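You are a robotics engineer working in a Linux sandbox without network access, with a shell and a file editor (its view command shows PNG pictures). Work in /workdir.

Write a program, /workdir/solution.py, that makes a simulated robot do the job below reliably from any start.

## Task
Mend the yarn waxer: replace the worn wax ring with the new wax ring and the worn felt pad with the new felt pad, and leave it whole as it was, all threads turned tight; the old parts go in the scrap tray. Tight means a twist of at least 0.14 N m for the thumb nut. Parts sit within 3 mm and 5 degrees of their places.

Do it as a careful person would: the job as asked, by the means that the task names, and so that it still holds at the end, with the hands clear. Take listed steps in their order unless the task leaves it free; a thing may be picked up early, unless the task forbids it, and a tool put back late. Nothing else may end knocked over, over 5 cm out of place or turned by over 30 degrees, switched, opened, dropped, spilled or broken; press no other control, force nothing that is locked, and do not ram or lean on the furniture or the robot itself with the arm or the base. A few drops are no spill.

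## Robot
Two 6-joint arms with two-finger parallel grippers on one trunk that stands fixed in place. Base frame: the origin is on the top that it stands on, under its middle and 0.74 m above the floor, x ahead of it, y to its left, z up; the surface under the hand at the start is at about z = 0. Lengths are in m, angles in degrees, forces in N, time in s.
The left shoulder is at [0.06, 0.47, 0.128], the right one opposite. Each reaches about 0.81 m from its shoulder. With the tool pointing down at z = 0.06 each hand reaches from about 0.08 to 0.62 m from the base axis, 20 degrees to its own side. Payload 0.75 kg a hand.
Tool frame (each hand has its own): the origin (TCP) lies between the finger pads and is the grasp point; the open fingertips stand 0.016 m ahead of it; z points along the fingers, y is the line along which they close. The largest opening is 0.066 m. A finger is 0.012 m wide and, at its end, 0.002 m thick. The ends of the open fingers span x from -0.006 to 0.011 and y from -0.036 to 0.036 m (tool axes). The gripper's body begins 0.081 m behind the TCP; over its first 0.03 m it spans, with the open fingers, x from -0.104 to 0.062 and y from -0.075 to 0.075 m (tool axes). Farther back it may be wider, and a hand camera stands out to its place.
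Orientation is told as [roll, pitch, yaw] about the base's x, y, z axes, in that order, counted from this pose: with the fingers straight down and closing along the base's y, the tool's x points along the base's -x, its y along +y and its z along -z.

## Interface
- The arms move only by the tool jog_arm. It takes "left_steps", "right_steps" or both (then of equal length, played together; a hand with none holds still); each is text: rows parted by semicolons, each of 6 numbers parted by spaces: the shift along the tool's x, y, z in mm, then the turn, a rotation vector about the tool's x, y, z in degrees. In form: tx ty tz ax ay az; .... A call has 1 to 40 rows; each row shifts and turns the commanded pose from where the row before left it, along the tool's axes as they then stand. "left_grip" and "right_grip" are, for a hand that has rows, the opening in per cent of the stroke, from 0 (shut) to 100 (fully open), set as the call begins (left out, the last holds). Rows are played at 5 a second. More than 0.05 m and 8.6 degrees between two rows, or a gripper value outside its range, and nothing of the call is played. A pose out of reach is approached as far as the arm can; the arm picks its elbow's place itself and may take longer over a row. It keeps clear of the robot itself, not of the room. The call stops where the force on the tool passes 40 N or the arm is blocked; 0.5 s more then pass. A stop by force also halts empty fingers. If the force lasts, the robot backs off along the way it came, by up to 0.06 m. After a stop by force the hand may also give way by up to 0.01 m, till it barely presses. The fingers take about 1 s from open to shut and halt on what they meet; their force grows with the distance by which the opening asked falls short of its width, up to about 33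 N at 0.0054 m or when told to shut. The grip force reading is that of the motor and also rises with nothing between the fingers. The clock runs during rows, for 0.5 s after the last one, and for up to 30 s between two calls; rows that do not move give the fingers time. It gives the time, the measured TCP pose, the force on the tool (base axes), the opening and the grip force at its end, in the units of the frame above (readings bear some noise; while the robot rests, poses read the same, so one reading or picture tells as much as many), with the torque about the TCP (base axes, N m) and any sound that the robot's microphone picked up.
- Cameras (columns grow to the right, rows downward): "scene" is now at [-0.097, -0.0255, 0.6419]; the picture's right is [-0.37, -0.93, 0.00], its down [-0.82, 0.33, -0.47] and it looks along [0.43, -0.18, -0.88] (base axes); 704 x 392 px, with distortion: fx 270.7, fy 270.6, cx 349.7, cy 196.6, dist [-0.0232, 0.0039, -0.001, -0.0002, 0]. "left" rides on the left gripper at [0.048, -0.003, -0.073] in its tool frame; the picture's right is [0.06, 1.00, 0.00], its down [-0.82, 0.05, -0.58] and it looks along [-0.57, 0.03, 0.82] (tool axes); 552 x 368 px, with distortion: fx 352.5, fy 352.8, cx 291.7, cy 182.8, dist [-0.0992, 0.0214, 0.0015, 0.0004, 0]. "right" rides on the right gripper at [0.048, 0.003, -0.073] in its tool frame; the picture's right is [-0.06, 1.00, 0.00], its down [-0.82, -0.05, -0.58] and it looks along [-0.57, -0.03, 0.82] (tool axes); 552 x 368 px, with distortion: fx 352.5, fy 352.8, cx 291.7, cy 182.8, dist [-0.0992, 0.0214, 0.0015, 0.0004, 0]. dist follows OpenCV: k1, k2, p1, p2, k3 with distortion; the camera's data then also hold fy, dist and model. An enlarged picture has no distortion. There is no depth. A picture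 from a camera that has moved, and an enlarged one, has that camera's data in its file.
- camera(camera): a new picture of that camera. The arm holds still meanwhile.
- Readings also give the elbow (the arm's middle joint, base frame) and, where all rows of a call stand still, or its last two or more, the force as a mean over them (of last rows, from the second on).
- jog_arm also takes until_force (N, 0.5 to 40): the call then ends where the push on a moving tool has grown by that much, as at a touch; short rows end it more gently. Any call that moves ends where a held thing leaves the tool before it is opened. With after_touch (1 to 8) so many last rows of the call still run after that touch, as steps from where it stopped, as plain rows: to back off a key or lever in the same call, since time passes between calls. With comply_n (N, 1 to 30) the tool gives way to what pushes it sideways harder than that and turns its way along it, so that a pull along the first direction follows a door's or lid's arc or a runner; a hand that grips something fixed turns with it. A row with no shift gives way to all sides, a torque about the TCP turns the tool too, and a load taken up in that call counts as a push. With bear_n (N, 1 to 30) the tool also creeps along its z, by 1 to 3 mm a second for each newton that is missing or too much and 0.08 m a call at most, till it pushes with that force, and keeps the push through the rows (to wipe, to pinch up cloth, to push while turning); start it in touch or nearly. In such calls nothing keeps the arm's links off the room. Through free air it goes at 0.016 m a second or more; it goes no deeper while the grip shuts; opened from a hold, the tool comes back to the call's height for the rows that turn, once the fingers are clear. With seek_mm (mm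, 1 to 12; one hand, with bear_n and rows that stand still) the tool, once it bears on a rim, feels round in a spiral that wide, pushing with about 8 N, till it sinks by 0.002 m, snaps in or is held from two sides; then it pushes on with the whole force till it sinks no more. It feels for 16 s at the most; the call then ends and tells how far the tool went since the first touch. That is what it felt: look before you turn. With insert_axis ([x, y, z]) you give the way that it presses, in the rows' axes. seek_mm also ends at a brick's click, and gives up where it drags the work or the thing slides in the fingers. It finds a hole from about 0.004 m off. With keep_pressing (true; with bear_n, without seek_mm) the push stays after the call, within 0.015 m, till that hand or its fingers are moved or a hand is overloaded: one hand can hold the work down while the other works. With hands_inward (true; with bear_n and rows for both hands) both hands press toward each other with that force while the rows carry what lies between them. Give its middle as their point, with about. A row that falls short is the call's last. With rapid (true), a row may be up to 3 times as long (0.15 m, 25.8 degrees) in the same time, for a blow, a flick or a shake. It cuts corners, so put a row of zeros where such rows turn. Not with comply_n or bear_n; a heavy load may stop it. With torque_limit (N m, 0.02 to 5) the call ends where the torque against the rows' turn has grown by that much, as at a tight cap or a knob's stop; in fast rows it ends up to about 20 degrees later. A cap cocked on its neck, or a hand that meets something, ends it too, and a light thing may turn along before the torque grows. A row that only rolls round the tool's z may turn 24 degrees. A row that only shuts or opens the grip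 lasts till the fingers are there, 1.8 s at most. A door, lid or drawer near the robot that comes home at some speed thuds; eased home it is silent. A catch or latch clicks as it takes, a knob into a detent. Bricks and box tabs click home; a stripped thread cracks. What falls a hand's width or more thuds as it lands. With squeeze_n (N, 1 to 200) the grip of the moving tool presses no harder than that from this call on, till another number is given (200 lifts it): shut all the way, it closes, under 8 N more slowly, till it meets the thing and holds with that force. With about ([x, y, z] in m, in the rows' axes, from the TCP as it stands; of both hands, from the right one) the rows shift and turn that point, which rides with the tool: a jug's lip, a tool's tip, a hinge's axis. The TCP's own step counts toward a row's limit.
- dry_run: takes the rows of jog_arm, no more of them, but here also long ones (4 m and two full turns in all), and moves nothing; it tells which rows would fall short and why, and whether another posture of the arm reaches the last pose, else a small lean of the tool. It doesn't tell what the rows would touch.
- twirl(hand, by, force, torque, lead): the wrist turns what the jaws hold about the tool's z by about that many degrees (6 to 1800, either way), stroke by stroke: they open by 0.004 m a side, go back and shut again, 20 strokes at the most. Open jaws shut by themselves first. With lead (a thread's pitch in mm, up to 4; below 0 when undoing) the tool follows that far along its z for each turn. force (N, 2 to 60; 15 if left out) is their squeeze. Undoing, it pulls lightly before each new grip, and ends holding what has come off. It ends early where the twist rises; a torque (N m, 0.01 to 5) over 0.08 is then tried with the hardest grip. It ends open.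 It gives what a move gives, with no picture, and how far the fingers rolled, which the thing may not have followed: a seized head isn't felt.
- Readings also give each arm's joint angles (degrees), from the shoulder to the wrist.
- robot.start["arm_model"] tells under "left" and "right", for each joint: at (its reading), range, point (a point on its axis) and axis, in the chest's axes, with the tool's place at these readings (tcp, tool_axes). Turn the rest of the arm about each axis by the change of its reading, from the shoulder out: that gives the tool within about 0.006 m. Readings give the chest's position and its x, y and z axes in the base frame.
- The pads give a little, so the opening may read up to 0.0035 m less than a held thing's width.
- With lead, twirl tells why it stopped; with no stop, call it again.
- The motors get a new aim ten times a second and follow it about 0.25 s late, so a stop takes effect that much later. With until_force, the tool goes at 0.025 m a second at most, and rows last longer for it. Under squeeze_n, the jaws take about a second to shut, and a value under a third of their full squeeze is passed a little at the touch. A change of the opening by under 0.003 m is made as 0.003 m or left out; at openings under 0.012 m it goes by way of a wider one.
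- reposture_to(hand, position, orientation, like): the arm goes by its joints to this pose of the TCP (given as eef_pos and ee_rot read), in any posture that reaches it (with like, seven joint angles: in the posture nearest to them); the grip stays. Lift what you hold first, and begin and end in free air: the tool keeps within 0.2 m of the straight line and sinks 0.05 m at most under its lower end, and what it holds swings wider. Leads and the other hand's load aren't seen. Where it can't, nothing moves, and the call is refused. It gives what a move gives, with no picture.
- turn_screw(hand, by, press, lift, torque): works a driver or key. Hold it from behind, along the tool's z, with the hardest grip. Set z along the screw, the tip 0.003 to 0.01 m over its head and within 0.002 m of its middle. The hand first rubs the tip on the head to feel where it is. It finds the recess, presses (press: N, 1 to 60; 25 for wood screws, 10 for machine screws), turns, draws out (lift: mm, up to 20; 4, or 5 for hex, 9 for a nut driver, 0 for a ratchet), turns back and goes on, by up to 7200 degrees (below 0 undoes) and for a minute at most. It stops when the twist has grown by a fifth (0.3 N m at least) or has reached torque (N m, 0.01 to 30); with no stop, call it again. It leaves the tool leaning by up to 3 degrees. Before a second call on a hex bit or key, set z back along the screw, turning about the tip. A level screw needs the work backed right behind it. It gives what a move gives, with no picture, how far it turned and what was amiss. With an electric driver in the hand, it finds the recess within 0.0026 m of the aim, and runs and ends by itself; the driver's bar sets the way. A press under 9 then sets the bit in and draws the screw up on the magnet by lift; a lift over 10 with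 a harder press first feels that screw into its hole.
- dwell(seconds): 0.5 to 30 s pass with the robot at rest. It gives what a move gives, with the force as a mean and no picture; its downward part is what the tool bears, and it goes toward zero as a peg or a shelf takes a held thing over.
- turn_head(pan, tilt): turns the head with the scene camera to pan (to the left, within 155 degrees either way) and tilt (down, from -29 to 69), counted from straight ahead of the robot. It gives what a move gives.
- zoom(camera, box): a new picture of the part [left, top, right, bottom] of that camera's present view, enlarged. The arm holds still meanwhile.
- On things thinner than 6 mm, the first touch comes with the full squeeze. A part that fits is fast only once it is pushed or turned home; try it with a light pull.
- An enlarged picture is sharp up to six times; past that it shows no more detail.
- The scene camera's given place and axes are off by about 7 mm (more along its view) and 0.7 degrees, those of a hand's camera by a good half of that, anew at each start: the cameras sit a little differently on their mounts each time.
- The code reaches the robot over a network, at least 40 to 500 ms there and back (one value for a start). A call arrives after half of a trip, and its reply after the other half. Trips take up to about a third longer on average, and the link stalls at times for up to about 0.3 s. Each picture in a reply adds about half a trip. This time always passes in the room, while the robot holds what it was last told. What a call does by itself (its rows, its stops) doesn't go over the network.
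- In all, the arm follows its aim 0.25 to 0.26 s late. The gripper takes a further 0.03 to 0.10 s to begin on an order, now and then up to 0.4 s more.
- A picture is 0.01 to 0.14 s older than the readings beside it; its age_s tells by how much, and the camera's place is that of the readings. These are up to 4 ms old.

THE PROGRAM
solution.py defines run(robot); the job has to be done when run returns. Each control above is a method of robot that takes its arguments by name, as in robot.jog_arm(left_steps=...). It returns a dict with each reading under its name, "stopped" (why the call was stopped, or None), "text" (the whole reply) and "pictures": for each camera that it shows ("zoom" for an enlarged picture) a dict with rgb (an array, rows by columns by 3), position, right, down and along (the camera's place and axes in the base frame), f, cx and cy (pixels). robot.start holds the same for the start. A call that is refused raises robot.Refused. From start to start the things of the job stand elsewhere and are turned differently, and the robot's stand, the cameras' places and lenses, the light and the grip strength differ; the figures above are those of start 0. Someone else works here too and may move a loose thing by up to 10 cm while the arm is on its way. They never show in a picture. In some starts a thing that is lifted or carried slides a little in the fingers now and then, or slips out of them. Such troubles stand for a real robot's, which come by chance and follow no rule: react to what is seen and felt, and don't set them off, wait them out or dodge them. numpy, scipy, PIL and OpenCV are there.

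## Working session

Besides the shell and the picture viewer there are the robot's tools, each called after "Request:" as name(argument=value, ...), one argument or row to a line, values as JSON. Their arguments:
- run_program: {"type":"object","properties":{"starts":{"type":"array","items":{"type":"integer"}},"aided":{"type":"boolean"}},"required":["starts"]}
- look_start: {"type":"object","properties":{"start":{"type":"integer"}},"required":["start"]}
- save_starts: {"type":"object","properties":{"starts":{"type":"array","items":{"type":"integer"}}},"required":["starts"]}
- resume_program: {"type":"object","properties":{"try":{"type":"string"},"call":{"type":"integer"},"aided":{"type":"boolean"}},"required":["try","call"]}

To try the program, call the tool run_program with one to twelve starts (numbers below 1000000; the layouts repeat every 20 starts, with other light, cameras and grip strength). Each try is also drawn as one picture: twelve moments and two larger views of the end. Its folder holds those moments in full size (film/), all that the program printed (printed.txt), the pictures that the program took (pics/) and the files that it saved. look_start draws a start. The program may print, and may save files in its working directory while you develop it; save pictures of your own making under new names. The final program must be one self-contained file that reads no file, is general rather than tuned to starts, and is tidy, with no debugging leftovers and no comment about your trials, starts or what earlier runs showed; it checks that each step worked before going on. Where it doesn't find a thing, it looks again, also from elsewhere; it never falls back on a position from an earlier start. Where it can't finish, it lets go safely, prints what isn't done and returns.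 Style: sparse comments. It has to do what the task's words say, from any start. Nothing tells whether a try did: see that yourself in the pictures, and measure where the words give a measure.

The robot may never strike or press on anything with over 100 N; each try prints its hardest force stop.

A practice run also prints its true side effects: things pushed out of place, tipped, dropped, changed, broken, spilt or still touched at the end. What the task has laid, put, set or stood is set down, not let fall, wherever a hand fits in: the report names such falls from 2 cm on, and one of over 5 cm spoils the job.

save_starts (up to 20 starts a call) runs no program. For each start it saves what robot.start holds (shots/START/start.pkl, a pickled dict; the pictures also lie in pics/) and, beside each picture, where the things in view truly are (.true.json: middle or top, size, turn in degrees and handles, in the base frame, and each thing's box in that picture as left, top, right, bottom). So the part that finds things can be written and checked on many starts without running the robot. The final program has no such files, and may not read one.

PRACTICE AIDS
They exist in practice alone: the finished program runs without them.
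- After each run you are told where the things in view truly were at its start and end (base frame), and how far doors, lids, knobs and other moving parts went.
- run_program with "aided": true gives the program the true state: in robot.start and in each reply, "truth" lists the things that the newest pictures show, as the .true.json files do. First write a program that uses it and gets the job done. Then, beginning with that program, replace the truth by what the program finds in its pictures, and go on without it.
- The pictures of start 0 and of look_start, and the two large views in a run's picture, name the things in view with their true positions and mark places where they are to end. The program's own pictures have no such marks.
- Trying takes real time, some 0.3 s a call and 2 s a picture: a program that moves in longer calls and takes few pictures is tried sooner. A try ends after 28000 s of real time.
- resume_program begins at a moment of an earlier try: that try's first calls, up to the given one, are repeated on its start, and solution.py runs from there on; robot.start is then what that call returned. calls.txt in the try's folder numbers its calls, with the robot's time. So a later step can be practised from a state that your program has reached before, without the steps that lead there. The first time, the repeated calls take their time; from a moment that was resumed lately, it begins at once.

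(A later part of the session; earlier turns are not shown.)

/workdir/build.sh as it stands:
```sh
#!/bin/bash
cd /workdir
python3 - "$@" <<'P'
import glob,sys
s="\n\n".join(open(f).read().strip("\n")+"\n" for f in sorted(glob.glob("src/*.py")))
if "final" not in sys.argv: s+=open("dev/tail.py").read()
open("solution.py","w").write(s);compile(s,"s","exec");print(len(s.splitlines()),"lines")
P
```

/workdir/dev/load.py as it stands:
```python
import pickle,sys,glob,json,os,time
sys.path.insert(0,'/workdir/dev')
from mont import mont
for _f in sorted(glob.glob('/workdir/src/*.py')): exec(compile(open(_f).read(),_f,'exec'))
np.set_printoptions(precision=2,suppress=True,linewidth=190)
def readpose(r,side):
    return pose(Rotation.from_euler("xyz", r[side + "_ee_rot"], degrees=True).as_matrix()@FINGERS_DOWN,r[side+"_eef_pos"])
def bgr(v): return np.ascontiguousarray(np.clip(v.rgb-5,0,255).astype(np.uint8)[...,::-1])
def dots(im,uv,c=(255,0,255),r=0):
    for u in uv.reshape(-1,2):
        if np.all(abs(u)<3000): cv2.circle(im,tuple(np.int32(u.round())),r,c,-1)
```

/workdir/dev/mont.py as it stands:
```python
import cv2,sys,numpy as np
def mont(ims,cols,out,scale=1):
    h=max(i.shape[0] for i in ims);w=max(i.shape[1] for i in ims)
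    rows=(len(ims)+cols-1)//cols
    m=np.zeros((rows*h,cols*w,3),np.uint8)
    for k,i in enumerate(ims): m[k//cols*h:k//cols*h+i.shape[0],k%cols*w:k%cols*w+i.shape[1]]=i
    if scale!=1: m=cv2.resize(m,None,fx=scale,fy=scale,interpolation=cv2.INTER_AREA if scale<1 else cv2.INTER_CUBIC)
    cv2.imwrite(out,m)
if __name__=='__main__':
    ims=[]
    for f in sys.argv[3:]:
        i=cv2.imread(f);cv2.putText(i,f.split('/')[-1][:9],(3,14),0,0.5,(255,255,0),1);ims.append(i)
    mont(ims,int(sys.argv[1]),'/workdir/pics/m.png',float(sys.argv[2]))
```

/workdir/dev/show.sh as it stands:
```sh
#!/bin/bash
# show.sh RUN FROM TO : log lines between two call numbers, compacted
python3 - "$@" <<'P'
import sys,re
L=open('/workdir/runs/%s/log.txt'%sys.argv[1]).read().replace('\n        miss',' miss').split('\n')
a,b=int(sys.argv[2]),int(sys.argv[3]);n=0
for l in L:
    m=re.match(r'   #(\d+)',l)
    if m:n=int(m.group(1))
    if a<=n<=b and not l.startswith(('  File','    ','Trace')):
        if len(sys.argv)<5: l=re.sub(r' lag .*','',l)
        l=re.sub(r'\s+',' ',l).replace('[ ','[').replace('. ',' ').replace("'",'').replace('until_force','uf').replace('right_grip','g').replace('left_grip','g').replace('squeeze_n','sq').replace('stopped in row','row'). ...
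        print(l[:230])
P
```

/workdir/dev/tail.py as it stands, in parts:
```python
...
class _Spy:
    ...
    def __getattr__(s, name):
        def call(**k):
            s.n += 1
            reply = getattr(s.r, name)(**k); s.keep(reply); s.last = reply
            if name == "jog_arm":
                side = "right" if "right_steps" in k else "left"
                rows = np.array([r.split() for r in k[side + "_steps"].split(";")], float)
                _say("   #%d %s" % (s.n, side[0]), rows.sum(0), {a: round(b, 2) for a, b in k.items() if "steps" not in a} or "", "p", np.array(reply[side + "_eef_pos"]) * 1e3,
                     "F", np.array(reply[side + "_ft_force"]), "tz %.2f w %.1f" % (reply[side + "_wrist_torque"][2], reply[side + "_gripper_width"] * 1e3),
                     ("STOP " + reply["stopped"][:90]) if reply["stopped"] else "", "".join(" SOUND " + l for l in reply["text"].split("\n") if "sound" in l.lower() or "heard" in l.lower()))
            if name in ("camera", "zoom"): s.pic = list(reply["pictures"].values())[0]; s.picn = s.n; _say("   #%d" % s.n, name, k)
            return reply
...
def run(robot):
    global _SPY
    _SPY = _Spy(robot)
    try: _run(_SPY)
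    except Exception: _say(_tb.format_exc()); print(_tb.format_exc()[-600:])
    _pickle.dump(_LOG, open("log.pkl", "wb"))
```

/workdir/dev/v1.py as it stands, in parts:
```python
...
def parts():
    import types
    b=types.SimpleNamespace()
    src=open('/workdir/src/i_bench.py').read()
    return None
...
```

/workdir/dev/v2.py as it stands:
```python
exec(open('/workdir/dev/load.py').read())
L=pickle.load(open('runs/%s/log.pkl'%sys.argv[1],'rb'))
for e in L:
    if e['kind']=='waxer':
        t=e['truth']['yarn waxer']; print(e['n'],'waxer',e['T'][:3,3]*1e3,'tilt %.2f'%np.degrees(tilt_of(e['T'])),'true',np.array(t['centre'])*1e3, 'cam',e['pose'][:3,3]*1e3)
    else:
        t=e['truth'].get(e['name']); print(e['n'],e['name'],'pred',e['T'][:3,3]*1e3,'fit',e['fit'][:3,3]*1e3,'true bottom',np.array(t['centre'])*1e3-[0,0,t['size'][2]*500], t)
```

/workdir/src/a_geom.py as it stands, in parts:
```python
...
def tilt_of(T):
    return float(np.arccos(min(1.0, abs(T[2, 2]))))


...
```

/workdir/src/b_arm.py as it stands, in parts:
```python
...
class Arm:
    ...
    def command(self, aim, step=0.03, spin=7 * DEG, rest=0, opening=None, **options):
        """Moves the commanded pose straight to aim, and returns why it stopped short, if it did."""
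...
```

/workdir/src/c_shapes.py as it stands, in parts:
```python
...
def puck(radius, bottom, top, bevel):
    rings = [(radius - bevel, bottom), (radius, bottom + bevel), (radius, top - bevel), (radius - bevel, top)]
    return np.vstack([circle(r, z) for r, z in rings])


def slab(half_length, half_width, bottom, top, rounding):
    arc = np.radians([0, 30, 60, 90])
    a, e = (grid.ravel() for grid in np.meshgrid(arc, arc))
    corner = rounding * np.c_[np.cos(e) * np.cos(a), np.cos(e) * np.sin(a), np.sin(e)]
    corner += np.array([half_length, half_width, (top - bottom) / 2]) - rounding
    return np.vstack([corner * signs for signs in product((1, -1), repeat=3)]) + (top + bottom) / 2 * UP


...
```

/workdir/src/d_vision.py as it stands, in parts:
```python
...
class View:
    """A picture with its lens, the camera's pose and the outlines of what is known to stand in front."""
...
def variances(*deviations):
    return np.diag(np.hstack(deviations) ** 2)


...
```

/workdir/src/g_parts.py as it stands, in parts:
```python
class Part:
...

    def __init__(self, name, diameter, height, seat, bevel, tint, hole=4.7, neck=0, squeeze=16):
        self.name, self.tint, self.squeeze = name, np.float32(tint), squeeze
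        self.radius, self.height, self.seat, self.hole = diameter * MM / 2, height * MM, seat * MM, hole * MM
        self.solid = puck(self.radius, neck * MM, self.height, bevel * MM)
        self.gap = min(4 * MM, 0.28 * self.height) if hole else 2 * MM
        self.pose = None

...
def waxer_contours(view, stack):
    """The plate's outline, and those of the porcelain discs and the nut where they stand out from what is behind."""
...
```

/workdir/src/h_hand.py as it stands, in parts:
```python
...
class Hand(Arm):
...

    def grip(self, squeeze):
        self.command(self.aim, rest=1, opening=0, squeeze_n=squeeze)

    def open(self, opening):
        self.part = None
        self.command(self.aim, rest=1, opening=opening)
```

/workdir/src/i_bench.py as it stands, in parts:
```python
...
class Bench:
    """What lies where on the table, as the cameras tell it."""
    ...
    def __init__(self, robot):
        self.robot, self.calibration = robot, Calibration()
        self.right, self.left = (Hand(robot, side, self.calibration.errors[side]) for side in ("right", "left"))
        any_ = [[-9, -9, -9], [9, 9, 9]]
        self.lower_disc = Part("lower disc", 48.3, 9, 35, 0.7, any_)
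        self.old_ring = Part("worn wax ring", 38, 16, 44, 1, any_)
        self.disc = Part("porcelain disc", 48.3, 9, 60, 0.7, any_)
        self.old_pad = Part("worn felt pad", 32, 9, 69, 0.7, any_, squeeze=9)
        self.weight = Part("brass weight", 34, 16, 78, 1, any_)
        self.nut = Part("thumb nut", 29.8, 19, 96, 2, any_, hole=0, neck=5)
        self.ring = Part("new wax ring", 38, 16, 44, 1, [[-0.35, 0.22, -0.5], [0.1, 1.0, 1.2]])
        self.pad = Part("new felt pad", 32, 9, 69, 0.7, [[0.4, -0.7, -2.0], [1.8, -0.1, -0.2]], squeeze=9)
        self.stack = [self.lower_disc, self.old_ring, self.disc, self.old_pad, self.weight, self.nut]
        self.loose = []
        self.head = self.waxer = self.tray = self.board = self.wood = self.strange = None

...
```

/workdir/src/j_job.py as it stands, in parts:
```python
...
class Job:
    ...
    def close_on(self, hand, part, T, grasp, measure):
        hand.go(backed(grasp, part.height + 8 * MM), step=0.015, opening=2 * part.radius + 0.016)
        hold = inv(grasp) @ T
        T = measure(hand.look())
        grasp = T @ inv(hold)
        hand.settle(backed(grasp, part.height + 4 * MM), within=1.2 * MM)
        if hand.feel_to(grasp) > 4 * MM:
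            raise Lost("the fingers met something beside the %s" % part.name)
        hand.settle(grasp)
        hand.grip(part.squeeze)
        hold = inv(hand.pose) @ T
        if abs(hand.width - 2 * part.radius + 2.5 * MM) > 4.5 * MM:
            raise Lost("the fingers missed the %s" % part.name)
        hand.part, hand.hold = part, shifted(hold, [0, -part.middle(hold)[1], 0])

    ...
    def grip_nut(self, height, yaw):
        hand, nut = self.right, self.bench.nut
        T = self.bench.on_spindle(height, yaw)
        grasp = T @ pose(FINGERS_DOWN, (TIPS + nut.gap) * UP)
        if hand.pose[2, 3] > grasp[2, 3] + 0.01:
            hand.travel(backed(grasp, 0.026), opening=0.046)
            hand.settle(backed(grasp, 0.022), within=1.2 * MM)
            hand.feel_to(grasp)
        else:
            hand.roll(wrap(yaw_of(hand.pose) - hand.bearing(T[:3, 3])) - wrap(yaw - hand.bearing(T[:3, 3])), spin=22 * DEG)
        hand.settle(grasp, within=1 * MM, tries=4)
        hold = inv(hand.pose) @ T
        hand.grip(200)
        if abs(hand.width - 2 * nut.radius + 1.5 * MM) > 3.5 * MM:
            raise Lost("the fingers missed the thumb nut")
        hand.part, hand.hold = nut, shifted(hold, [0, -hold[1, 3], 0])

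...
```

Request:
resume_program(
  try="runs/019_start0",
  call=145,
  aided=true,
)

```text
start 0: the program ran to its end; ended at 228 s after 27 calls; force stops 0; side effects: waxer worn felt is still touched; picture: runs/021_start0/film.png
truly, at the start (base frame, m): yarn waxer middle [0.232, -0.053, 0.054], turned -66.0 degrees; porcelain disc middle [0.232, -0.053, 0.039], turned -66.0 degrees; wax ring middle [0.263, 0.159, 0.02], turned 143.0 degrees; porcelain disc middle [0.232, -0.053, 0.064], turned -66.0 degrees; felt pad middle [0.18, 0.205, 0.017], turned -45.0 degrees; brass weight middle [0.232, -0.053, 0.086], turned -66.0 degrees; thumb nut middle [0.232, -0.053, 0.105], turned -66.0 degrees; scrap tray top [0.344, -0.312, 0.004], turned -83.0 degrees; scrap tray middle [0.344, -0.312, 0.011], turned -83.0 degrees; waxer parts board middle [0.288, 0.201, 0.006], turned -84.0 degrees; leaflet middle [0.552, -0.024, 0.133], turned -87.0 degrees
truly, at the end (base frame, m): yarn waxer middle [0.232, -0.054, 0.054], turned -66.0 degrees; porcelain disc middle [0.232, -0.054, 0.04], turned -67.0 degrees; wax ring middle [0.263, 0.159, 0.02], turned 143.0 degrees; porcelain disc middle [0.232, -0.054, 0.065], turned -67.0 degrees; felt pad middle [0.18, 0.205, 0.017], turned -45.0 degrees; brass weight middle [0.192, -0.215, 0.008], turned -72.0 degrees; thumb nut middle [0.357, -0.082, 0.01], turned -118.0 degrees; worn felt pad middle [0.233, -0.053, 0.103], turned -62.0 degrees; scrap tray top [0.344, -0.312, 0.004], turned -83.0 degrees; waxer parts board middle [0.288, 0.201, 0.006], turned -84.0 degrees; scrap tray middle [0.344, -0.312, 0.011], turned -83.0 degrees; leaflet middle [0.552, -0.024, 0.133], turned -87.0 degrees
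0 0 0 0 0 0 [0, 1] [242.2 -56.7  82.2] [-1.7 -1.8  2.2] w27.3 8.5 
0 0 0 0 0 0; [] [242.2 -56.7  82.2] [-1.7 -1.8  2.8] w28.4 3.6 
0 0 0 0 0 0 [62] [242.5 -56.8  82.1] [-1.  -1.6  0.4] w40.6 0.1 
0 0 0 0 0 0 [0, 2] [242.3 -56.6  82.1] [-1.5 -1.5 -0.9] w30.7 1.3 
0 0 0 0 0 0; [] [242.2 -56.5  82.1] [-1.  -1.8  1.8] w28.4 3.8 
0 0 0 0 0 0 [62] [242.5 -56.6  82.1] [-1.5 -2.4  0. ] w41.5 0.0 
0 0 0 0 0 0 [0, 3] [242.3 -56.5  82. ] [-1.  -1.4  0.5] w29.6 2.4 
0 0 0 0 0 0; [] [242.3 -56.4  82. ] [-1.1 -1.4  0.3] w29.6 2.0 
0 0 0 0 0 0 [62] [242.6 -56.5  82. ] [-1.8 -4.1 -0.5] w40.6 0.1 
0 0 0 0 0 0 [0, 4] [242.3 -56.3  82. ] [-0.8 -1.4  1. ] w28.7 4.5 
0 0 0 0 0 0; [] [242.3 -56.3  82. ] [ 0.1 -1.9  1.2] w28.4 3.7 
0 0 0 0 0 0 [62] [242.6 -56.4  82. ] [-1.7 -3.3  0.4] w40.6 0.1 
0 0 0 0 0 0 [0, 6] [242.3 -56.2  82. ] [-1.8 -1.9 -0.7] w28.1 3.8 
0 0 0 0 0 0; [] [242.3 -56.2  82. ] [-1.9 -3.3  0.2] w28.4 4.4 
0 0 0 0 0 0 [62] [242.7 -56.3  82. ] [-0.3  0.   0.9] w41.2 0.0 
0 0 0 0 0 0 [0, 2] [242.4 -56.2  81.9] [-0.8 -1.1  0.4] w29.9 1.7 
0 0 -8 0 0 0 [] [242.2 -57.   83.8] [-1.  -1.3 -4. ] w29.9 2.2 
0 0 -5 0 0 0 [] [242.2 -57.   86.7] [-0.9 -0.3 -4.1] w29.9 2.0 
0 0 -5 0 0 0 [] [242.1 -56.7  89.7] [-0.3 -0.9 -4.4] w29.9 2.0 
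0 0 -5 0 0 0 [] [242.2 -56.7  92.8] [ 0.   0.9 -4.6] w29.9 1.8 
0 0 -5 0 0 0 [] [242.5 -56.   97. ] [-0.6 -0.3 -3.8] w29.9 2.2 
0 0 -5 0 0 0 [] [242.2 -55.8 100.8] [-0.7  0.1 -5. ] w29.9 1.8 
0 0 -5 0 0 0 [] [242.3 -55.5 107. ] [-0.1  0.5 -2.9] w29.9 1.7 
0 0 -5 0 0 0 [] [242.5 -55.2 111.6] [ 0.1  0.4 -4.4] w29.9 1.9
```

```bash
cd /workdir && python3 - <<'E'
def sub(f,a,b,n=1):
    s=open(f).read(); assert s.count(a)>=1,(f,a); open(f,'w').write(s.replace(a,b) if n==0 else s.replace(a,b,n))
sub('src/g_parts.py','neck=0, squeeze=16):\n        self.name, self.tint, self.squeeze = name, np.float32(tint), squeeze','neck=0, soft=False):\n        self.name, self.tint, self.soft = name, np.float32(tint), soft')
sub('src/i_bench.py','squeeze=9','soft=True',0)
sub('src/h_hand.py','''    def grip(self, squeeze):
        self.command(self.aim, rest=1, opening=0, squeeze_n=squeeze)
''','''    def grip(self, part, squeeze=16):
        """Felt is only just dented, or its hole would clamp the spindle."""
        self.command(self.aim, rest=2, opening=(2 * part.radius - 2.5 * MM) * part.soft, squeeze_n=squeeze)
''')
sub('src/j_job.py','hand.grip(part.squeeze)','hand.grip(part)')
sub('src/j_job.py','hand.grip(200)','hand.grip(nut, 200)')
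sub('dev/tail.py','"tz %.2f w %.1f" % (reply[side + "_wrist_torque"][2], reply[side + "_gripper_width"] * 1e3)','"tz %.2f w %.1f/%.1f" % (reply[side + "_wrist_torque"][2], reply[side + "_gripper_width"] * 1e3, reply[side + "_gripper_force"])')
sub('dev/tail.py','print(_tb.format_exc()[-600:])','print(_tb.format_exc().strip().split("\\n")[-1][-200:], "after", _SPY.n)')
E
./build.sh
```

```text
1221 lines
```

Request:
run_program(
  starts=[0,2],
  aided=true,
)

```text
start 0: the program ran to its end; ended at 450 s after 348 calls; force stops 0; side effects: waxer felt is still touched; waxer worn felt is still touched; picture: runs/022_start0/film.png
truly, at the start (base frame, m): yarn waxer middle [0.232, -0.053, 0.054], turned -66.0 degrees; porcelain disc middle [0.232, -0.053, 0.039], turned -66.0 degrees; wax ring middle [0.263, 0.159, 0.02], turned 143.0 degrees; porcelain disc middle [0.232, -0.053, 0.064], turned -66.0 degrees; felt pad middle [0.18, 0.205, 0.017], turned -45.0 degrees; brass weight middle [0.232, -0.053, 0.086], turned -66.0 degrees; thumb nut middle [0.232, -0.053, 0.105], turned -66.0 degrees; scrap tray top [0.344, -0.312, 0.004], turned -83.0 degrees; scrap tray middle [0.344, -0.312, 0.011], turned -83.0 degrees; waxer parts board middle [0.288, 0.201, 0.006], turned -84.0 degrees; leaflet middle [0.552, -0.024, 0.133], turned -87.0 degrees
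truly, at the end (base frame, m): yarn waxer middle [0.232, -0.054, 0.054], turned -66.0 degrees; porcelain disc middle [0.232, -0.054, 0.04], turned -66.0 degrees; wax ring middle [0.232, -0.053, 0.052], turned 104.0 degrees; porcelain disc middle [0.232, -0.053, 0.065], turned -68.0 degrees; felt pad middle [0.232, -0.053, 0.084], turned -91.0 degrees; brass weight middle [0.193, -0.214, 0.008], turned -73.0 degrees; thumb nut middle [0.356, -0.083, 0.01], turned -118.0 degrees; worn wax ring middle [0.34, -0.297, 0.012], turned -59.0 degrees; worn felt pad middle [0.232, -0.053, 0.073], turned -56.0 degrees; scrap tray top [0.348, -0.312, 0.004], turned -82.0 degrees; waxer parts board middle [0.288, 0.201, 0.006], turned -84.0 degrees; scrap tray middle [0.348, -0.312, 0.011], turned -82.0 degrees; leaflet middle [0.552, -0.024, 0.133], turned -87.0 degrees
<run_path>.Trouble: the new felt pad doesn't go down the spindle after 348

start 2: the program ran to its end; ended at 201 s after 113 calls; force stops 0; side effects: none; picture: runs/022_start2/film.png
truly, at the start (base frame, m): yarn waxer middle [0.307, -0.087, 0.054], turned -93.0 degrees; porcelain disc middle [0.307, -0.087, 0.039], turned -93.0 degrees; wax ring middle [0.265, 0.207, 0.02], turned -88.0 degrees; porcelain disc middle [0.307, -0.087, 0.064], turned -93.0 degrees; felt pad middle [0.197, 0.245, 0.017], turned 179.0 degrees; brass weight middle [0.307, -0.087, 0.086], turned -93.0 degrees; thumb nut middle [0.307, -0.087, 0.105], turned -93.0 degrees; worn wax ring middle [0.307, -0.087, 0.052], turned -93.0 degrees; worn felt pad middle [0.307, -0.087, 0.073], turned -93.0 degrees; scrap tray top [0.285, -0.337, 0.004], turned -95.0 degrees; leaflet middle [0.518, -0.152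, 0.133], turned -100.0 degrees; scrap tray middle [0.285, -0.337, 0.011], turned -95.0 degrees; waxer parts board middle [0.272, 0.242, 0.006], turned -98.0 degrees
truly, at the end (base frame, m): yarn waxer middle [0.307, -0.087, 0.054], turned -93.0 degrees; porcelain disc middle [0.307, -0.087, 0.039], turned -93.0 degrees; wax ring middle [0.265, 0.207, 0.02], turned -88.0 degrees; porcelain disc middle [0.307, -0.087, 0.064], turned -93.0 degrees; felt pad middle [0.197, 0.245, 0.017], turned 179.0 degrees; brass weight middle [0.307, -0.087, 0.086], turned -106.0 degrees; thumb nut middle [0.206, -0.206, 0.01], turned -140.0 degrees; worn wax ring middle [0.307, -0.087, 0.052], turned -93.0 degrees; worn felt pad middle [0.307, -0.087, 0.073], turned -93.0 degrees; scrap tray top [0.285, -0.337, 0.004], turned -95.0 degrees; leaflet middle [0.518, -0.152, 0.133], turned -100.0 degrees; scrap tray middle [0.285, -0.337, 0.011], turned -95.0 degrees; waxer parts board middle [0.272, 0.242, 0.006], turned -98.0 degrees
<run_path>.Slipped: the brass weight slipped out of the fingers after 113
```

```bash
cd /workdir && python3 dev/v2.py 022_start0 | cut -c1-125; dev/show.sh 022_start0 143 165; echo; dev/show.sh 022_start2 103 113
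```

```text
8 waxer [229.52 -51.81   0.  ] tilt 0.00 true [232. -53.  54.] cam [-92.32  -5.71 638.52]
10 waxer [227.13 -60.01   0.  ] tilt 0.00 true [232. -53.  54.] cam [175.39  91.56 237.04]
13 waxer [233.74 -54.65   0.02] tilt 0.01 true [232. -53.  54.] cam [ 155.71 -206.21  247.11]
17 waxer [235.28 -52.42   0.14] tilt 0.02 true [232. -53.  54.] cam [ 183.5  -160.05  232.4 ]
90 thumb nut pred [359.7  -83.34  34.42] fit [359.11 -84.05  35.76] true bottom [356.  -86.   31.5] {'name': 'thumb nut', 'ce
99 waxer [234.98 -52.95  -0.22] tilt 0.05 true [232. -54.  54.] cam [ 184.55 -170.29  239.8 ]
102 waxer [237.39 -50.31   0.3 ] tilt 0.02 true [232. -54.  54.] cam [215.64 -91.96 195.27]
122 brass weight pred [ 196.17 -218.22   35.44] fit [ 196.65 -217.76   36.11] true bottom [ 190. -220.   34.] {'name': 'brass
130 waxer [237.76 -49.86  -0.04] tilt 0.01 true [232. -54.  54.] cam [ 188.45 -157.65  234.91]
133 waxer [237.81 -50.29   0.23] tilt 0.04 true [232. -54.  54.] cam [216.32 -93.04 179.39]
151 worn felt pad pred [ 356.47 -349.66   38.91] fit [ 356.47 -349.66   38.91] true bottom [232.  -53.   69.5] {'name': 'worn
159 waxer [238.1  -49.21  -0.17] tilt 0.03 true [232. -54.  54.] cam [ 190.45 -160.62  236.41]
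162 waxer [238.23 -49.82   0.24] tilt 0.05 true [232. -54.  54.] cam [216.73 -90.14 169.85]
174 porcelain disc pred [ 109.45 -154.07   36.43] fit [ 109.5  -152.75   36.08] true bottom [ 102.  -155.    36.5] {'name': '
182 waxer [238.7  -48.99  -0.3 ] tilt 0.06 true [232. -54.  54.] cam [ 189.28 -156.73  233.97]
185 waxer [238.48 -49.69   0.19] tilt 0.07 true [232. -54.  54.] cam [217.15 -93.05 162.81]
201 worn wax ring pred [ 344.45 -293.62   40.2 ] fit [ 344.9  -292.58   40.19] true bottom [ 336. -297.   37.] {'name': 'worn
 #143 r [0 0 0 0 0 0.] {sq: 16, g: 44.63} p [241.6 -58.6 82.3] F [0.5 0.2 0.5] tz 0.01 w 29.3/3.1 STOP row 3 (right hand): the held thing left the tool; the commanded pose is now the 
slide (after #143)
 #144 r [-0.9 -0.7 -18.7 0 -0.8 0.1] {uf: 18} p [241.1 -59.1 87.9] F [0 0.2 -7.3] tz 0.00 w 29.3/2.7 miss [-0.4 -0.7 -6.2]
 #145 r [0.1 -1.1 -17.9 -0.1 -0.8 0.2] {uf: 18} p [241.1 -57.7 107.6] F [-0.4 0.4 -2.3] tz 0.02 w 28.4/0.2 miss [-0.6 0.5 1.9]
 #146 r [0.6 -1.3 -9.8 0.1 -0 0.2] {uf: 18} p [242 -58.2 118.4] F [-0.4 0.4 -4 ] tz 0.03 w 28.4/0.0 miss [0.2 -0.1 1 ]
 #147 r [0.3 -0.2 -10.5 -0 0.3 -0 ] {uf: 18} p [242.1 -58 129.5] F [0.1 0.5 -3.2] tz 0.02 w 28.4/0.2 miss [0.2 -0.1 0.3]
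scrap worn felt pad (after #147)
set_down right (after #147)
 #148 r [0.7 -1.1 -19.9 0 0 0.2] p [243.1 -57.9 149.8] F [0.1 0.3 -3.3] tz -0.02 w 28.4/0.0 miss [0.8 -0.2 0.4]
 #149 r [281.6 -133.5 25.4 -1.6 1.2 -38.5] p [348.2 -354.7 150 ] F [4.4 2.5 0.9] tz -0.06 w 28.4/0.1 miss [-2 0.6 0.2]
 #150 r [-7.5 -1.6 103.3 -1.5 0.3 -1.4] p [348.6 -355.1 53 ] F [1.5 0.6 3.3] tz -0.08 w 28.4/0.0 miss [0.5 -0.3 0 ]
look_past_part right (after #150)
 #151 camera {camera: right}
 fit worn felt pad at [356.5 -349.7 38.9] moved [0 0 0.] [0 0.] share 0.00
 #152 r [-4.7 -0.4 26.4 -0.1 0.2 -0.5] p [347 -351.3 25.5] F [1.4 0.2 3.5] tz -0.02 w 28.4/0.1 miss [-0.8 3.3 -0.8]
 #153 r [4.5 0.3 1.5 0 -0 1 ] p [348 -353.8 23.7] F [0.6 0.7 2.7] tz -0.07 w 28.4/0.2 miss [0.3 0.8 -0.6]
 #154 r [-0.5 0.5 8.3 -0.1 -0.3 0.1] {uf: 8} p [347.9 -354.4 19.7] F [-0.1 1.2 4.4] tz 0.04 w 28.1/0.0 STOP row 2 (right hand): touch; the miss [0.4 0.1 4.4]
let_go right (after #154)
 #155 r [0 0 0 0 0 0.] {g: 66.57} p [346.7 -355.3 20.2] F [0.5 0.1 0.8] tz 0.05 w 44.4/0.1 
 #156 r [1.6 -6 -29.8 1.6 -0 0.3] p [348.6 -356.1 43.1] F [0.2 0 -4.2] tz 0.00 w 44.1/0.0 miss [1.3 -0.7 3.1]
 #157 r [9.5 -0.9 -106.5 0.1 0.6 1.2] p [354.5 -357.1 147.3] F [1.1 0.1 -3.7] tz 0.03 w 44.1/0.0 miss [3.9 -0.5 -2.6]
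take_off porcelain disc (after #157)
look_at_waxer (after #157)
 #158 r [-222.2 147.3 -20.5 1.8 -0.3 38.4] {g: 100.0} p [217.3 -127.6 156.4] F [-1.1 -5.9 -2 ] tz 0.02 w 66.1/0.0 miss [3.3 -2.6 1.6]
 #159 camera {camera: right}
 waxer [238.1 -49.2 -0.2] tilt 0.03 errR [-0.3 -0.2 -0.9 2.7 -1.3 -1.1]
 #160 r [-76.9 8.4 15 -1.4 0 0.2] p [242.6 -54.2 138.7] F [-1.9 -7.4 -1.8] tz -0.02 w 66.1/0.1 miss [-0.1 1.8 0.4]
close_on right porcelain disc (after #160)
 #161 r [3.6 1.1 53 0.1 0.1 -0.7] {g: 97.28} p [242.1 -57.1 90 ] F [-0.3 0.3 3.1] tz -0.02 w 66.1/0.0 miss [-0 -0.4 0.2]
 #162 camera {camera: right}
 waxer [238.2 -49.8 0.2] tilt 0.05 errR [-0.3 -0.1 -1 2.7 -1.2 -1.1]
 #163 r [-0.6 -0 3 0.1 0.1 -0.5] p [241.7 -57.3 85.5] F [0.1 0.2 3.4] tz 0.01 w 66.1/0.0 miss [-0.2 0.4 -1 ]
 #164 r [0.1 0.3 11.9 0.2 -0 -0.3] {uf: 12} p [241.2 -57.7 74.6] F [0.3 1.5 2.6] tz 0.01 w 66.1/0.1 miss [-0.6 0.1 1.1]
 #165 r [-0.4 -1 0.7 -0.2 0 0.3] p [241.3 -57.7 73.3] F [0.8 1.3 1.6] tz -0.07 w 66.1/0.1 miss [-0.5 0.1 -0.3]

 #103 r [5.1 -0.3 24 0.2 0.8 0 ] {uf: 12} p [308.9 -89.3 97.2] F [0.6 0.1 2 ] tz 0.00 w 50.0/0.0 miss [-0.8 -2.2 0.4]
 #104 r [-6.5 1 -3.9 -0 -1 -0.1] p [311.2 -87.5 96.4] F [-3.7 -5.8 0.5] tz 0.01 w 50.0/0.2 miss [1.5 -0.4 -0.4]
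 #105 r [1.1 1.7 -2.6 -0.4 -0.2 0 ] p [310.7 -86.1 96.6] F [0.2 0.1 1.1] tz 0.03 w 50.0/0.1 miss [1 1 -0.2]
 #106 r [2.3 0.2 -1.4 -0.1 0.2 -0.1] p [310.7 -86.1 96.6] F [3.1 4.3 0.7] tz 0.01 w 50.0/0.1 miss [1 1 -0.2]
 #107 r [1.6 0.2 -0.8 -0 0.2 -0.1] p [308.7 -87.5 96.5] F [2.6 2.1 -0.7] tz 0.03 w 50.0/0.0 miss [-1 -0.4 -0.4]
 #108 r [-1.3 -0.9 -0.6 0.3 -0.5 -0.2] p [308.8 -87.7 96.5] F [1.6 3.5 -0.5] tz 0.01 w 50.0/0.0 miss [-0.9 -0.6 -0.4]
 #109 r [-1.6 -0.3 -1 0.1 -0.4 0 ] p [310.8 -86 96.6] F [4.2 5.8 -0.6] tz -0.02 w 50.0/0.1 miss [1.1 1.1 -0.2]
 #110 r [0 0 0 0 0 0.] {sq: 16, g: 0.0} p [310.6 -85.9 96.9] F [2.5 2.6 0.1] tz 0.03 w 32.4/16.4 
slide (after #110)
 #111 r [-2.2 0.7 -15.7 -0 -0.3 -0.1] {uf: 18} p [310.4 -86.3 105.4] F [0.3 0.3 -4.9] tz -0.06 w 32.0/16.1 miss [-0.1 -0.6 -4.2]
 #112 r [-0.7 0.7 -16.7 0 -0.7 0 ] {uf: 18} p [310.6 -85.2 120.9] F [1 0.5 -5.5] tz -0.02 w 32.0/16.5 miss [0.1 0.5 -1.3]
 #113 r [0.1 0.1 -13.9 -0 -0.6 -0 ] {uf: 18} p [311.2 -84.1 139.8] F [-2.1 -2.8 -0.9] tz -0.03 w 0.0/4.8 STOP row 3 (right hand): the held thing left the tool; the commanded pose is now the miss [0.7 1.5 5 ]
<run_path>.Slipped: the brass weight slipped out of the fingers

Traceback (most recent call last):
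  File "/workdir/dev/v2.py", line 7, in <module>
    t=e['truth'].get(e['name']); print(e['n'],e['name'],'pred',e['T'][:3,3]*1e3,'fit',e['fit'][:3,3]*1e3,'true bottom',np.array(t['centre'])*1e3-[0,0,t['size'][2]*500], t)
                                                                                                                                ~^^^^^^^^^^
TypeError: 'NoneType' object is not subscriptable
```

View /workdir/runs/022_start0/film.png

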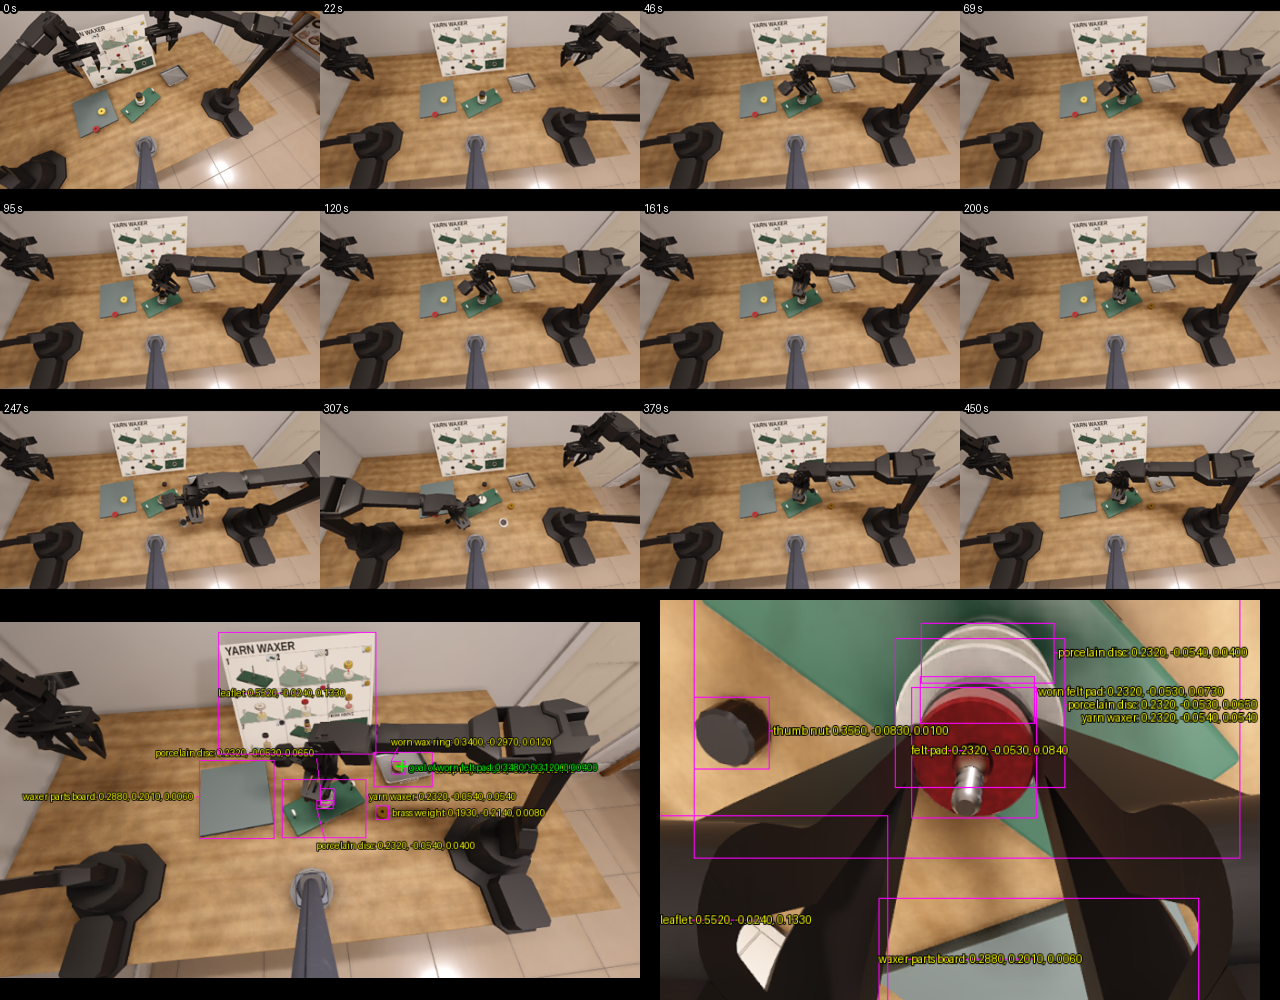

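```bash
cd /workdir && dev/show.sh 022_start2 76 102 | cut -c1-150; ls runs/022_start2/film runs/022_start2/pics | tr '\n' ' '
```

```text
 #76 r [0 0 0 0 0 168.2] p [306.9 -89.9 117.6] F [-1.2 -3 -1.6] tz -0.03 w 41.8/0.1 
 #77 r [0 0 0 0 0 0.] {sq: 200, g: 0.0} p [306.8 -89.7 117.8] F [-0.8 -1.6 -0.6] tz 0.01 w 28.4/28.5 
 #78 r [0 0 -0.5 0 0 -168 ] p [308.3 -91.9 118.4] F [-1.1 -2.8 -3.9] tz 0.00 w 28.4/27.8 
 #79 r [0 0 0 0 0 0.] {g: 63.54} p [307.4 -91.3 118.2] F [-2.3 -3.3 -2.3] tz -0.01 w 41.4/0.0 
grip_nut (after #79)
 #80 r [0 0 0 0 0 167.9] p [307.5 -90.1 118.6] F [0 0.7 -0.5] tz 0.04 w 41.4/0.0 
 #81 r [0.9 0.1 0.9 -0.1 0.1 0.5] p [307.2 -89.3 118.8] F [0.4 0 0.6] tz 0.05 w 41.4/0.0 miss [0.3 0.1 1.2]
 #82 r [0 0 0 0 0 0.] {sq: 200, g: 0.0} p [306.5 -88.5 118.1] F [1.8 1.5 3.3] tz 0.03 w 28.1/28.0 
 #83 r [0 0 -0.5 0 0 -168 ] p [308.6 -92.9 118.3] F [-0.8 -4.4 -0.7] tz 0.01 w 28.1/27.8 
nut_lifts (after #83)
 #84 r [-1.7 -1.6 -9.1 0.3 -0.2 -0.1] {uf: 20} p [308.5 -92.1 122.8] F [-1.8 -4.9 -0.7] tz 0.01 w 28.1/28.4 miss [-0.1 0.8 -0.5]
slide (after #84)
 #85 r [-3.7 1.2 -10.3 0.6 0.1 -0.2] {uf: 18} p [304.8 -84.6 130.6] F [0.8 0.2 -3.3] tz -0.03 w 28.1/28.2 miss [-2 4.6 -2.5]
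park thumb nut (after #85)
free_spot thumb nut (after #85)
set_down right (after #85)
 #86 r [-0.5 0.3 -22.1 -0 -0 -0.1] p [304.6 -84.4 150 ] F [0.7 0.3 -3.7] tz -0.03 w 28.1/28.3 miss [-0.2 0.1 -2.7]
 #87 r [135 90.4 5.4 -1 2.2 50.6] p [204.2 -214.8 158.5] F [2.4 4 0.2] tz 0.01 w 28.1/28.0 miss [-1.1 -4.8 5.1]
 #88 r [-6.5 -2.2 111.2 0.2 0.2 0.8] p [206 -211.5 53.2] F [0.5 0.3 2.7] tz -0.01 w 28.1/28.3 miss [0.4 -0.7 0.5]
look_past_part right (after #88)
 #89 camera {camera: right}
 fit thumb nut at [211.1 -208.6 37.3] moved [1.2 1.6 2.6] [0.7 -0.8] share 0.75
 #90 r [1.3 -2.2 28.8 -0.2 0.7 0.2] p [205 -213 24.2] F [0.9 1 2.9] tz 0.03 w 28.1/27.4 miss [0.2 -0.6 1 ]
 #91 r [-0.7 0.6 2.6 0.2 0.2 -0.2] p [205.4 -212.7 21 ] F [0.1 0.1 2.3] tz -0.03 w 28.1/28.8 miss [0.6 -0.2 -0.2]
 #92 r [0.8 -0 9.1 -0.2 0.3 -0 ] {uf: 8} p [205.4 -212.8 16.7] F [0.1 -1.1 0.8] tz 0.03 w 28.1/27.6 STOP row 2 (right hand): touch; the miss [0.6 -0.3
let_go right (after #92)
 #93 r [0 0 0 0 0 0.] {g: 63.24} p [204.9 -213.6 16.8] F [1.6 1.6 -0.9] tz 0.02 w 42.1/0.0 
 #94 r [-6.6 1.4 -29.7 -0.2 -1.6 -0.1] p [205.7 -211.2 40.4] F [-0.3 0.3 -3.9] tz 0.04 w 42.1/0.1 miss [0.6 1.8 3.6]
 #95 r [-0.4 4.7 -112.3 -0.3 0 -0.7] p [207.1 -206.3 151.7] F [1.1 -0.2 -3.1] tz 0.00 w 42.1/0.1 miss [1.7 4 -1.8]
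take_off brass weight (after #95)
look_at_waxer (after #95)
 #96 r [-84.1 -19.7 -0.9 0.4 -0.2 3.7] {g: 100.0} p [268.1 -147 156.2] F [-2.6 -3.5 -2.2] tz 0.00 w 65.9/0.0 miss [-0.2 0.4 -1.8]
 #97 camera {camera: right}
 waxer [311.8 -89.3 0 ] tilt 0.04 errR [0.1 -0.2 -0.1 -1.4 -0.7 -2.2]
 #98 r [-73.1 3 13.6 -0.3 -0.3 0 ] p [308.1 -86 140.7] F [-2.7 -4.8 -2 ] tz 0.01 w 65.9/0.0 miss [-1.2 0.6 -1.3]
close_on right brass weight (after #98)
 #99 r [2.6 -2.2 24.8 0.2 0.3 0.2] {g: 75.64} p [310.1 -85.3 121.5] F [0.6 0.5 2.1] tz 0.01 w 50.0/0.1 miss [0.8 1.4 1.5]
 #100 camera {camera: right}
 waxer [313 -88.5 0.1] tilt 0.01 errR [0.2 0.1 -0.4 -1.4 -0.6 -2.1]
 #101 r [2.3 -1 4.3 0.1 0.5 -0.1] p [309.1 -88.2 116.2] F [0.6 1.4 2.4] tz 0.00 w 50.0/0.0 miss [-0.6 -1.3 -0.6]
 #102 r [-4.4 1.1 -4.1 0.1 -0.8 -0.1] p [310.2 -86.7 116.8] F [-5 -5.4 -0.7] tz -0.01 w 50.0/0.1 miss [0.5 0.2 -0 ]
runs/022_start2/film: 00_0s.png 01_15s.png 02_31s.png 03_48s.png 04_65s.png 05_82s.png 06_94s.png 07_114s.png 08_136s.png 09_161s.png 10_180s.png 11_201s.png  runs/022_start2/pics: 000_left.json 000_left.png 000_right.json 000_right.png 000_scene.json 000_scene.png 002_right.json 002_right.png 005_left.json 005_left.png 007_scene.json 007_scene.png 008_zoom.json 008_zoom.png 009_zoom.json 009_zoom.png 012_left.json 012_left.png 016_right.json 016_right.png 018_zoom.json 018_zoom.png 021_right.json 021_right.png 113_right.json 113_right.png 122_right.json 122_right.png 126_right.json 126_right.png 
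```

```bash
cd /workdir && cat > dev/common.py <<'E'
exec(open('/workdir/dev/load.py').read())
def mkparts():
    st=pickle.load(open('/workdir/shots/0/start.pkl','rb'))
    class Rb: start=st
    b=Bench(Rb)
    return b,{p.name:p for p in vars(b).values() if isinstance(p,Part)}
B,P=mkparts()
TN={"new wax ring":"wax ring","new felt pad":"felt pad"}
def load(run): return pickle.load(open('/workdir/runs/%s/log.pkl'%run,'rb'))
def viewof(e):
    v=View(e['pic']); v.pose=e['pose'].copy(); v.screens=list(e['screens']); return v
def truebottom(e,name):
    t=e['truth'].get(TN.get(name,name))
    if t is None: return np.full(3,np.nan)
    return np.array(t['centre'])-[0,0,t['size'][2]/2]
E
cat > dev/v3.py <<'E'
exec(open('/workdir/dev/common.py').read())
for run in sys.argv[1:]:
  L=load(run)
  for e in L:
    if e['kind']=='part':
        print(e['n'],'  ',e['name'],'fit',e['fit'][:3,3]*1e3,'fit-true',(e['fit'][:3,3]-truebottom(e,e['name']))*1e3,'tilt %.1f'%np.degrees(tilt_of(e['fit'])),[h[2] for h in e['hands'].values()])
        continue
    if e['pose'][2,3]>0.5: continue
    v=viewof(e); st=[P[n] for n in e['stack']]
    c=waxer_contours(v,st); sp=variances([8*MM]*3,[0.05*DEG]*2,2*DEG)
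    out=[]
    for f in (lambda T,r:c(T,r)[:1],lambda T,r:c(T,r)[1:]):
        F=Fit(v,e['T'],sp,f,(4,3,2,2)); out+=[F.twist[:3]*1e3,F.count]
    F=Fit(v,e['T'],variances([8*MM]*3,[2*DEG]*3),c,(4,3,2,2))
    print(e['n'],'cam z %.0f'%(e['pose'][2,3]*1e3),'plate',*out[:2],'stack',*out[2:],'free tilt',np.degrees(F.twist[3:5]),'wax-true',(e['T'][:2,3]-e['truth']['yarn waxer']['centre'][:2])*1e3)
E
python3 dev/v3.py 022_start0
```

```text
10 cam z 237 plate [ 0.01 -0.03  0.08] 184 stack [-0.37  1.19  0.91] 82 free tilt [0. 0.] wax-true [-4.87 -7.01]
13 cam z 247 plate [ 0.19  0.01 -0.15] 129 stack [-0.45 -0.42  0.46] 77 free tilt [-0.08  0.04] wax-true [ 1.74 -1.65]
17 cam z 232 plate [ 0.39 -0.03 -0.79] 105 stack [-0.39 -0.44  0.62] 77 free tilt [-0. -0.] wax-true [3.28 0.58]
90    thumb nut fit [359.11 -84.05  35.76] fit-true [3.11 1.95 4.26] tilt 2.9 ['thumb nut', None]
99 cam z 240 plate [ 0.31  0.04 -0.67] 111 stack [-1.17 -1.5   3.19] 43 free tilt [0.15 0.13] wax-true [2.98 1.05]
102 cam z 195 plate [-0.05  0.18 -0.07] 77 stack [-0.12 -0.11  0.76] 34 free tilt [-0.06 -0.03] wax-true [5.39 3.69]
122    brass weight fit [ 196.65 -217.76   36.11] fit-true [6.65 2.24 2.11] tilt 0.6 ['brass weight', None]
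130 cam z 235 plate [ 0.39 -0.02 -0.73] 111 stack [-1.17 -1.13  2.64] 48 free tilt [ 0.03 -0.03] wax-true [5.76 4.14]
133 cam z 179 plate [-0.04  0.36 -0.33] 71 stack [-0.13 -0.18  0.51] 56 free tilt [-0.14 -0.06] wax-true [5.81 3.71]
151    worn felt pad fit [ 356.47 -349.66   38.91] fit-true [ 124.47 -296.66  -30.59] tilt 0.4 ['worn felt pad', None]
159 cam z 236 plate [ 0.5   0.04 -1.06] 112 stack [-1.1  -1.35  2.9 ] 57 free tilt [0.03 0.12] wax-true [6.1  4.79]
162 cam z 170 plate [-0.01  0.25 -0.27] 69 stack [-0.16 -0.19  0.47] 56 free tilt [-0.1  -0.08] wax-true [6.23 4.18]
174    porcelain disc fit [ 109.5  -152.75   36.08] fit-true [ 7.5   2.25 -0.42] tilt 0.1 ['porcelain disc', None]
182 cam z 234 plate [ 0.33  0.02 -0.71] 122 stack [-1.25 -1.57  3.64] 36 free tilt [0.08 0.3 ] wax-true [6.7  5.01]
185 cam z 163 plate [-0.01  0.21 -0.12] 73 stack [-0.22 -0.15  0.93] 38 free tilt [ 0.01 -0.22] wax-true [6.48 4.31]
201    worn wax ring fit [ 344.9  -292.58   40.19] fit-true [8.9  4.42 3.19] tilt 1.7 ['worn wax ring', None]
211    new wax ring fit [264.63 165.01  13.54] fit-true [1.63 6.01 1.54] tilt 0.9 [None, None]
213    new wax ring fit [264.93 165.2   14.04] fit-true [1.93 6.2  2.04] tilt 1.1 [None, None]
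223    new wax ring fit [134.01  68.3   34.03] fit-true [5.01 2.3  2.03] tilt 1.6 [None, 'new wax ring']
233    new wax ring fit [131.53  72.01  -1.03] fit-true [ 5.53  2.01 -1.03] tilt 0.3 [None, None]
235    new wax ring fit [131.91  71.81  -1.62] fit-true [ 5.91  1.81 -1.62] tilt 0.5 [None, None]
248    new wax ring fit [ 194.51 -151.64  127.94] fit-true [5.51 4.36 0.94] tilt 2.6 ['new wax ring', None]
248 cam z 223 plate [ 0.19  0.03 -0.42] 69 stack [-0.5  -1.01  1.77] 34 free tilt [-0.34  0.87] wax-true [6.34 4.41]
251    new wax ring fit [237.36 -49.81 116.31] fit-true [4.36 3.19 0.31] tilt 0.4 ['new wax ring', None]
266    porcelain disc fit [ 110.03 -151.81   -0.37] fit-true [ 7.03  2.19 -0.87] tilt 0.3 [None, None]
268    porcelain disc fit [ 109.81 -152.09   -0.45] fit-true [ 6.81  1.91 -0.95] tilt 0.4 [None, None]
281    porcelain disc fit [ 211.24 -114.46  138.79] fit-true [ 5.24  4.54 -0.71] tilt 2.2 ['porcelain disc', None]
281 cam z 233 plate [ 0.1   0.02 -0.24] 61 stack [0. 0. 0.] 0 free tilt [0.31 0.32] wax-true [6.19 5.32]
284    porcelain disc fit [237.94 -49.31 114.1 ] fit-true [ 4.94  3.69 -0.4 ] tilt 1.7 ['porcelain disc', None]
297    new felt pad fit [181.16 207.98  11.07] fit-true [ 1.16  2.98 -1.43] tilt 0.1 [None, None]
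299    new felt pad fit [181.32 208.1   12.19] fit-true [ 1.32  3.1  -0.31] tilt 0.4 [None, None]
309    new felt pad fit [132.55  67.55  36.2 ] fit-true [5.55 1.55 0.7 ] tilt 1.1 [None, 'new felt pad']
318    new felt pad fit [131.44  71.38  -2.96] fit-true [ 5.44  2.38 -3.46] tilt 0.3 [None, None]
320    new felt pad fit [131.62  70.67  -2.85] fit-true [ 5.62  1.67 -3.35] tilt 0.5 [None, None]
335    new felt pad fit [ 212.85 -114.46  147.28] fit-true [ 5.85  4.54 -1.22] tilt 2.2 ['new felt pad', None]
335 cam z 241 plate [ 0.52 -0.11 -1.94] 86 stack [-0.32  0.54  0.28] 23 free tilt [-0.95  0.45] wax-true [6.13 4.87]
338    new felt pad fit [239.19 -49.65 118.36] fit-true [ 5.19  4.35 -2.14] tilt 2.6 ['new felt pad', None]
```

```bash
cd /workdir && cat > dev/v4.py <<'E'
exec(open('/workdir/dev/common.py').read())
# joint fit of one picture: free xyz; scale-free check = radial miss of the discs and plate when the other is trusted
def mkc(v,st,imgs):
    c=waxer_contours(v,st)
    def at(T,r):
        o=c(T,r); return [((imgs[0] if i==0 else imgs[1]),p,d) for i,(_,p,d) in enumerate(o[:1+sum(s.name.endswith('disc') for s in st)])]
    return at
for p in (P['lower disc'],P['porcelain disc']): p.solid=puck(24*MM,0,9*MM,0.7*MM)
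PLATE=slab(110*MM,50*MM,5.2*MM,PLATE_TOP,4*MM)
rows={}
for run in sys.argv[1:]:
  for e in load(run):
    if e['kind']!='waxer' or e['pose'][2,3]>0.5: continue
    v=viewof(e); st=[P[n] for n in e['stack']]
    sp=variances([8*MM]*3,[0.05*DEG]*2,2*DEG)
    out=[]
    for g in (0.5,1,2.2):
        I=(v.rgb/128)**g*(20/g)
        c=mkc(v,st,[(I[...,1]-I[...,0]),I.min(2)])
        out+=[Fit(v,e['T'],sp,f,(4,3,2,2)).twist[2]*1e3 for f in (lambda T,r:c(T,r)[:1],lambda T,r:c(T,r)[1:])]
    c=waxer_contours(v,st); out+=[Fit(v,e['T'],sp,lambda T,r:c(T,r)[:1],(4,3,2,2)).twist[2]*1e3]
    print(e['n'],len(st),'cam z %.0f'%(e['pose'][2,3]*1e3),np.array(out))
E
python3 dev/v4.py 022_start0 022_start2
```

```text
10 6 cam z 237 [-0.09  3.09  0.48  2.63  1.79  1.56 -1.03]
13 6 cam z 247 [-0.49  3.66  0.1   2.74  1.49  1.02 -0.73]
17 6 cam z 232 [-2.02  3.01 -0.99  2.32  1.28  1.11 -2.33]
99 5 cam z 240 [-1.77  4.11 -0.78  3.3   1.5   2.   -2.12]
102 5 cam z 195 [-1.    1.55 -0.51  1.15  0.77  0.59 -1.17]
130 4 cam z 235 [-1.89  3.54 -0.91  2.76  1.39  1.14 -2.16]
133 4 cam z 179 [-1.22  1.15 -0.74  0.77  0.41 -0.02 -1.32]
159 3 cam z 236 [-2.13  3.89 -1.22  3.11  1.05  1.54 -2.5 ]
162 3 cam z 170 [-1.2   1.07 -0.76  0.75  0.32  0.18 -1.23]
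182 2 cam z 234 [-1.72  4.74 -0.87  3.57  1.3   1.78 -2.15]
185 2 cam z 163 [-1.04  1.68 -0.59  1.33  0.25  0.69 -1.04]
248 1 cam z 223 [-0.77  2.85 -0.09  1.63  1.49 -0.84 -1.57]
281 2 cam z 233 [-1.16  0.   -0.45  0.    1.01  0.   -1.8 ]
335 3 cam z 241 [-2.8   1.3  -1.98  0.84  0.26 -0.78 -3.31]
10 6 cam z 246 [-0.66  3.94  0.18  3.7   1.57  2.94 -2.49]
13 6 cam z 243 [-1.    3.57 -0.09  3.07  1.4   2.02 -2.04]
17 6 cam z 231 [-0.49  2.44 -0.01  1.99  0.97  1.05 -1.74]
97 5 cam z 230 [-0.38  2.86  0.22  2.37  1.18  1.34 -1.32]
100 5 cam z 194 [-0.7   1.42 -0.2   1.26  0.83  0.8  -1.1 ]
```

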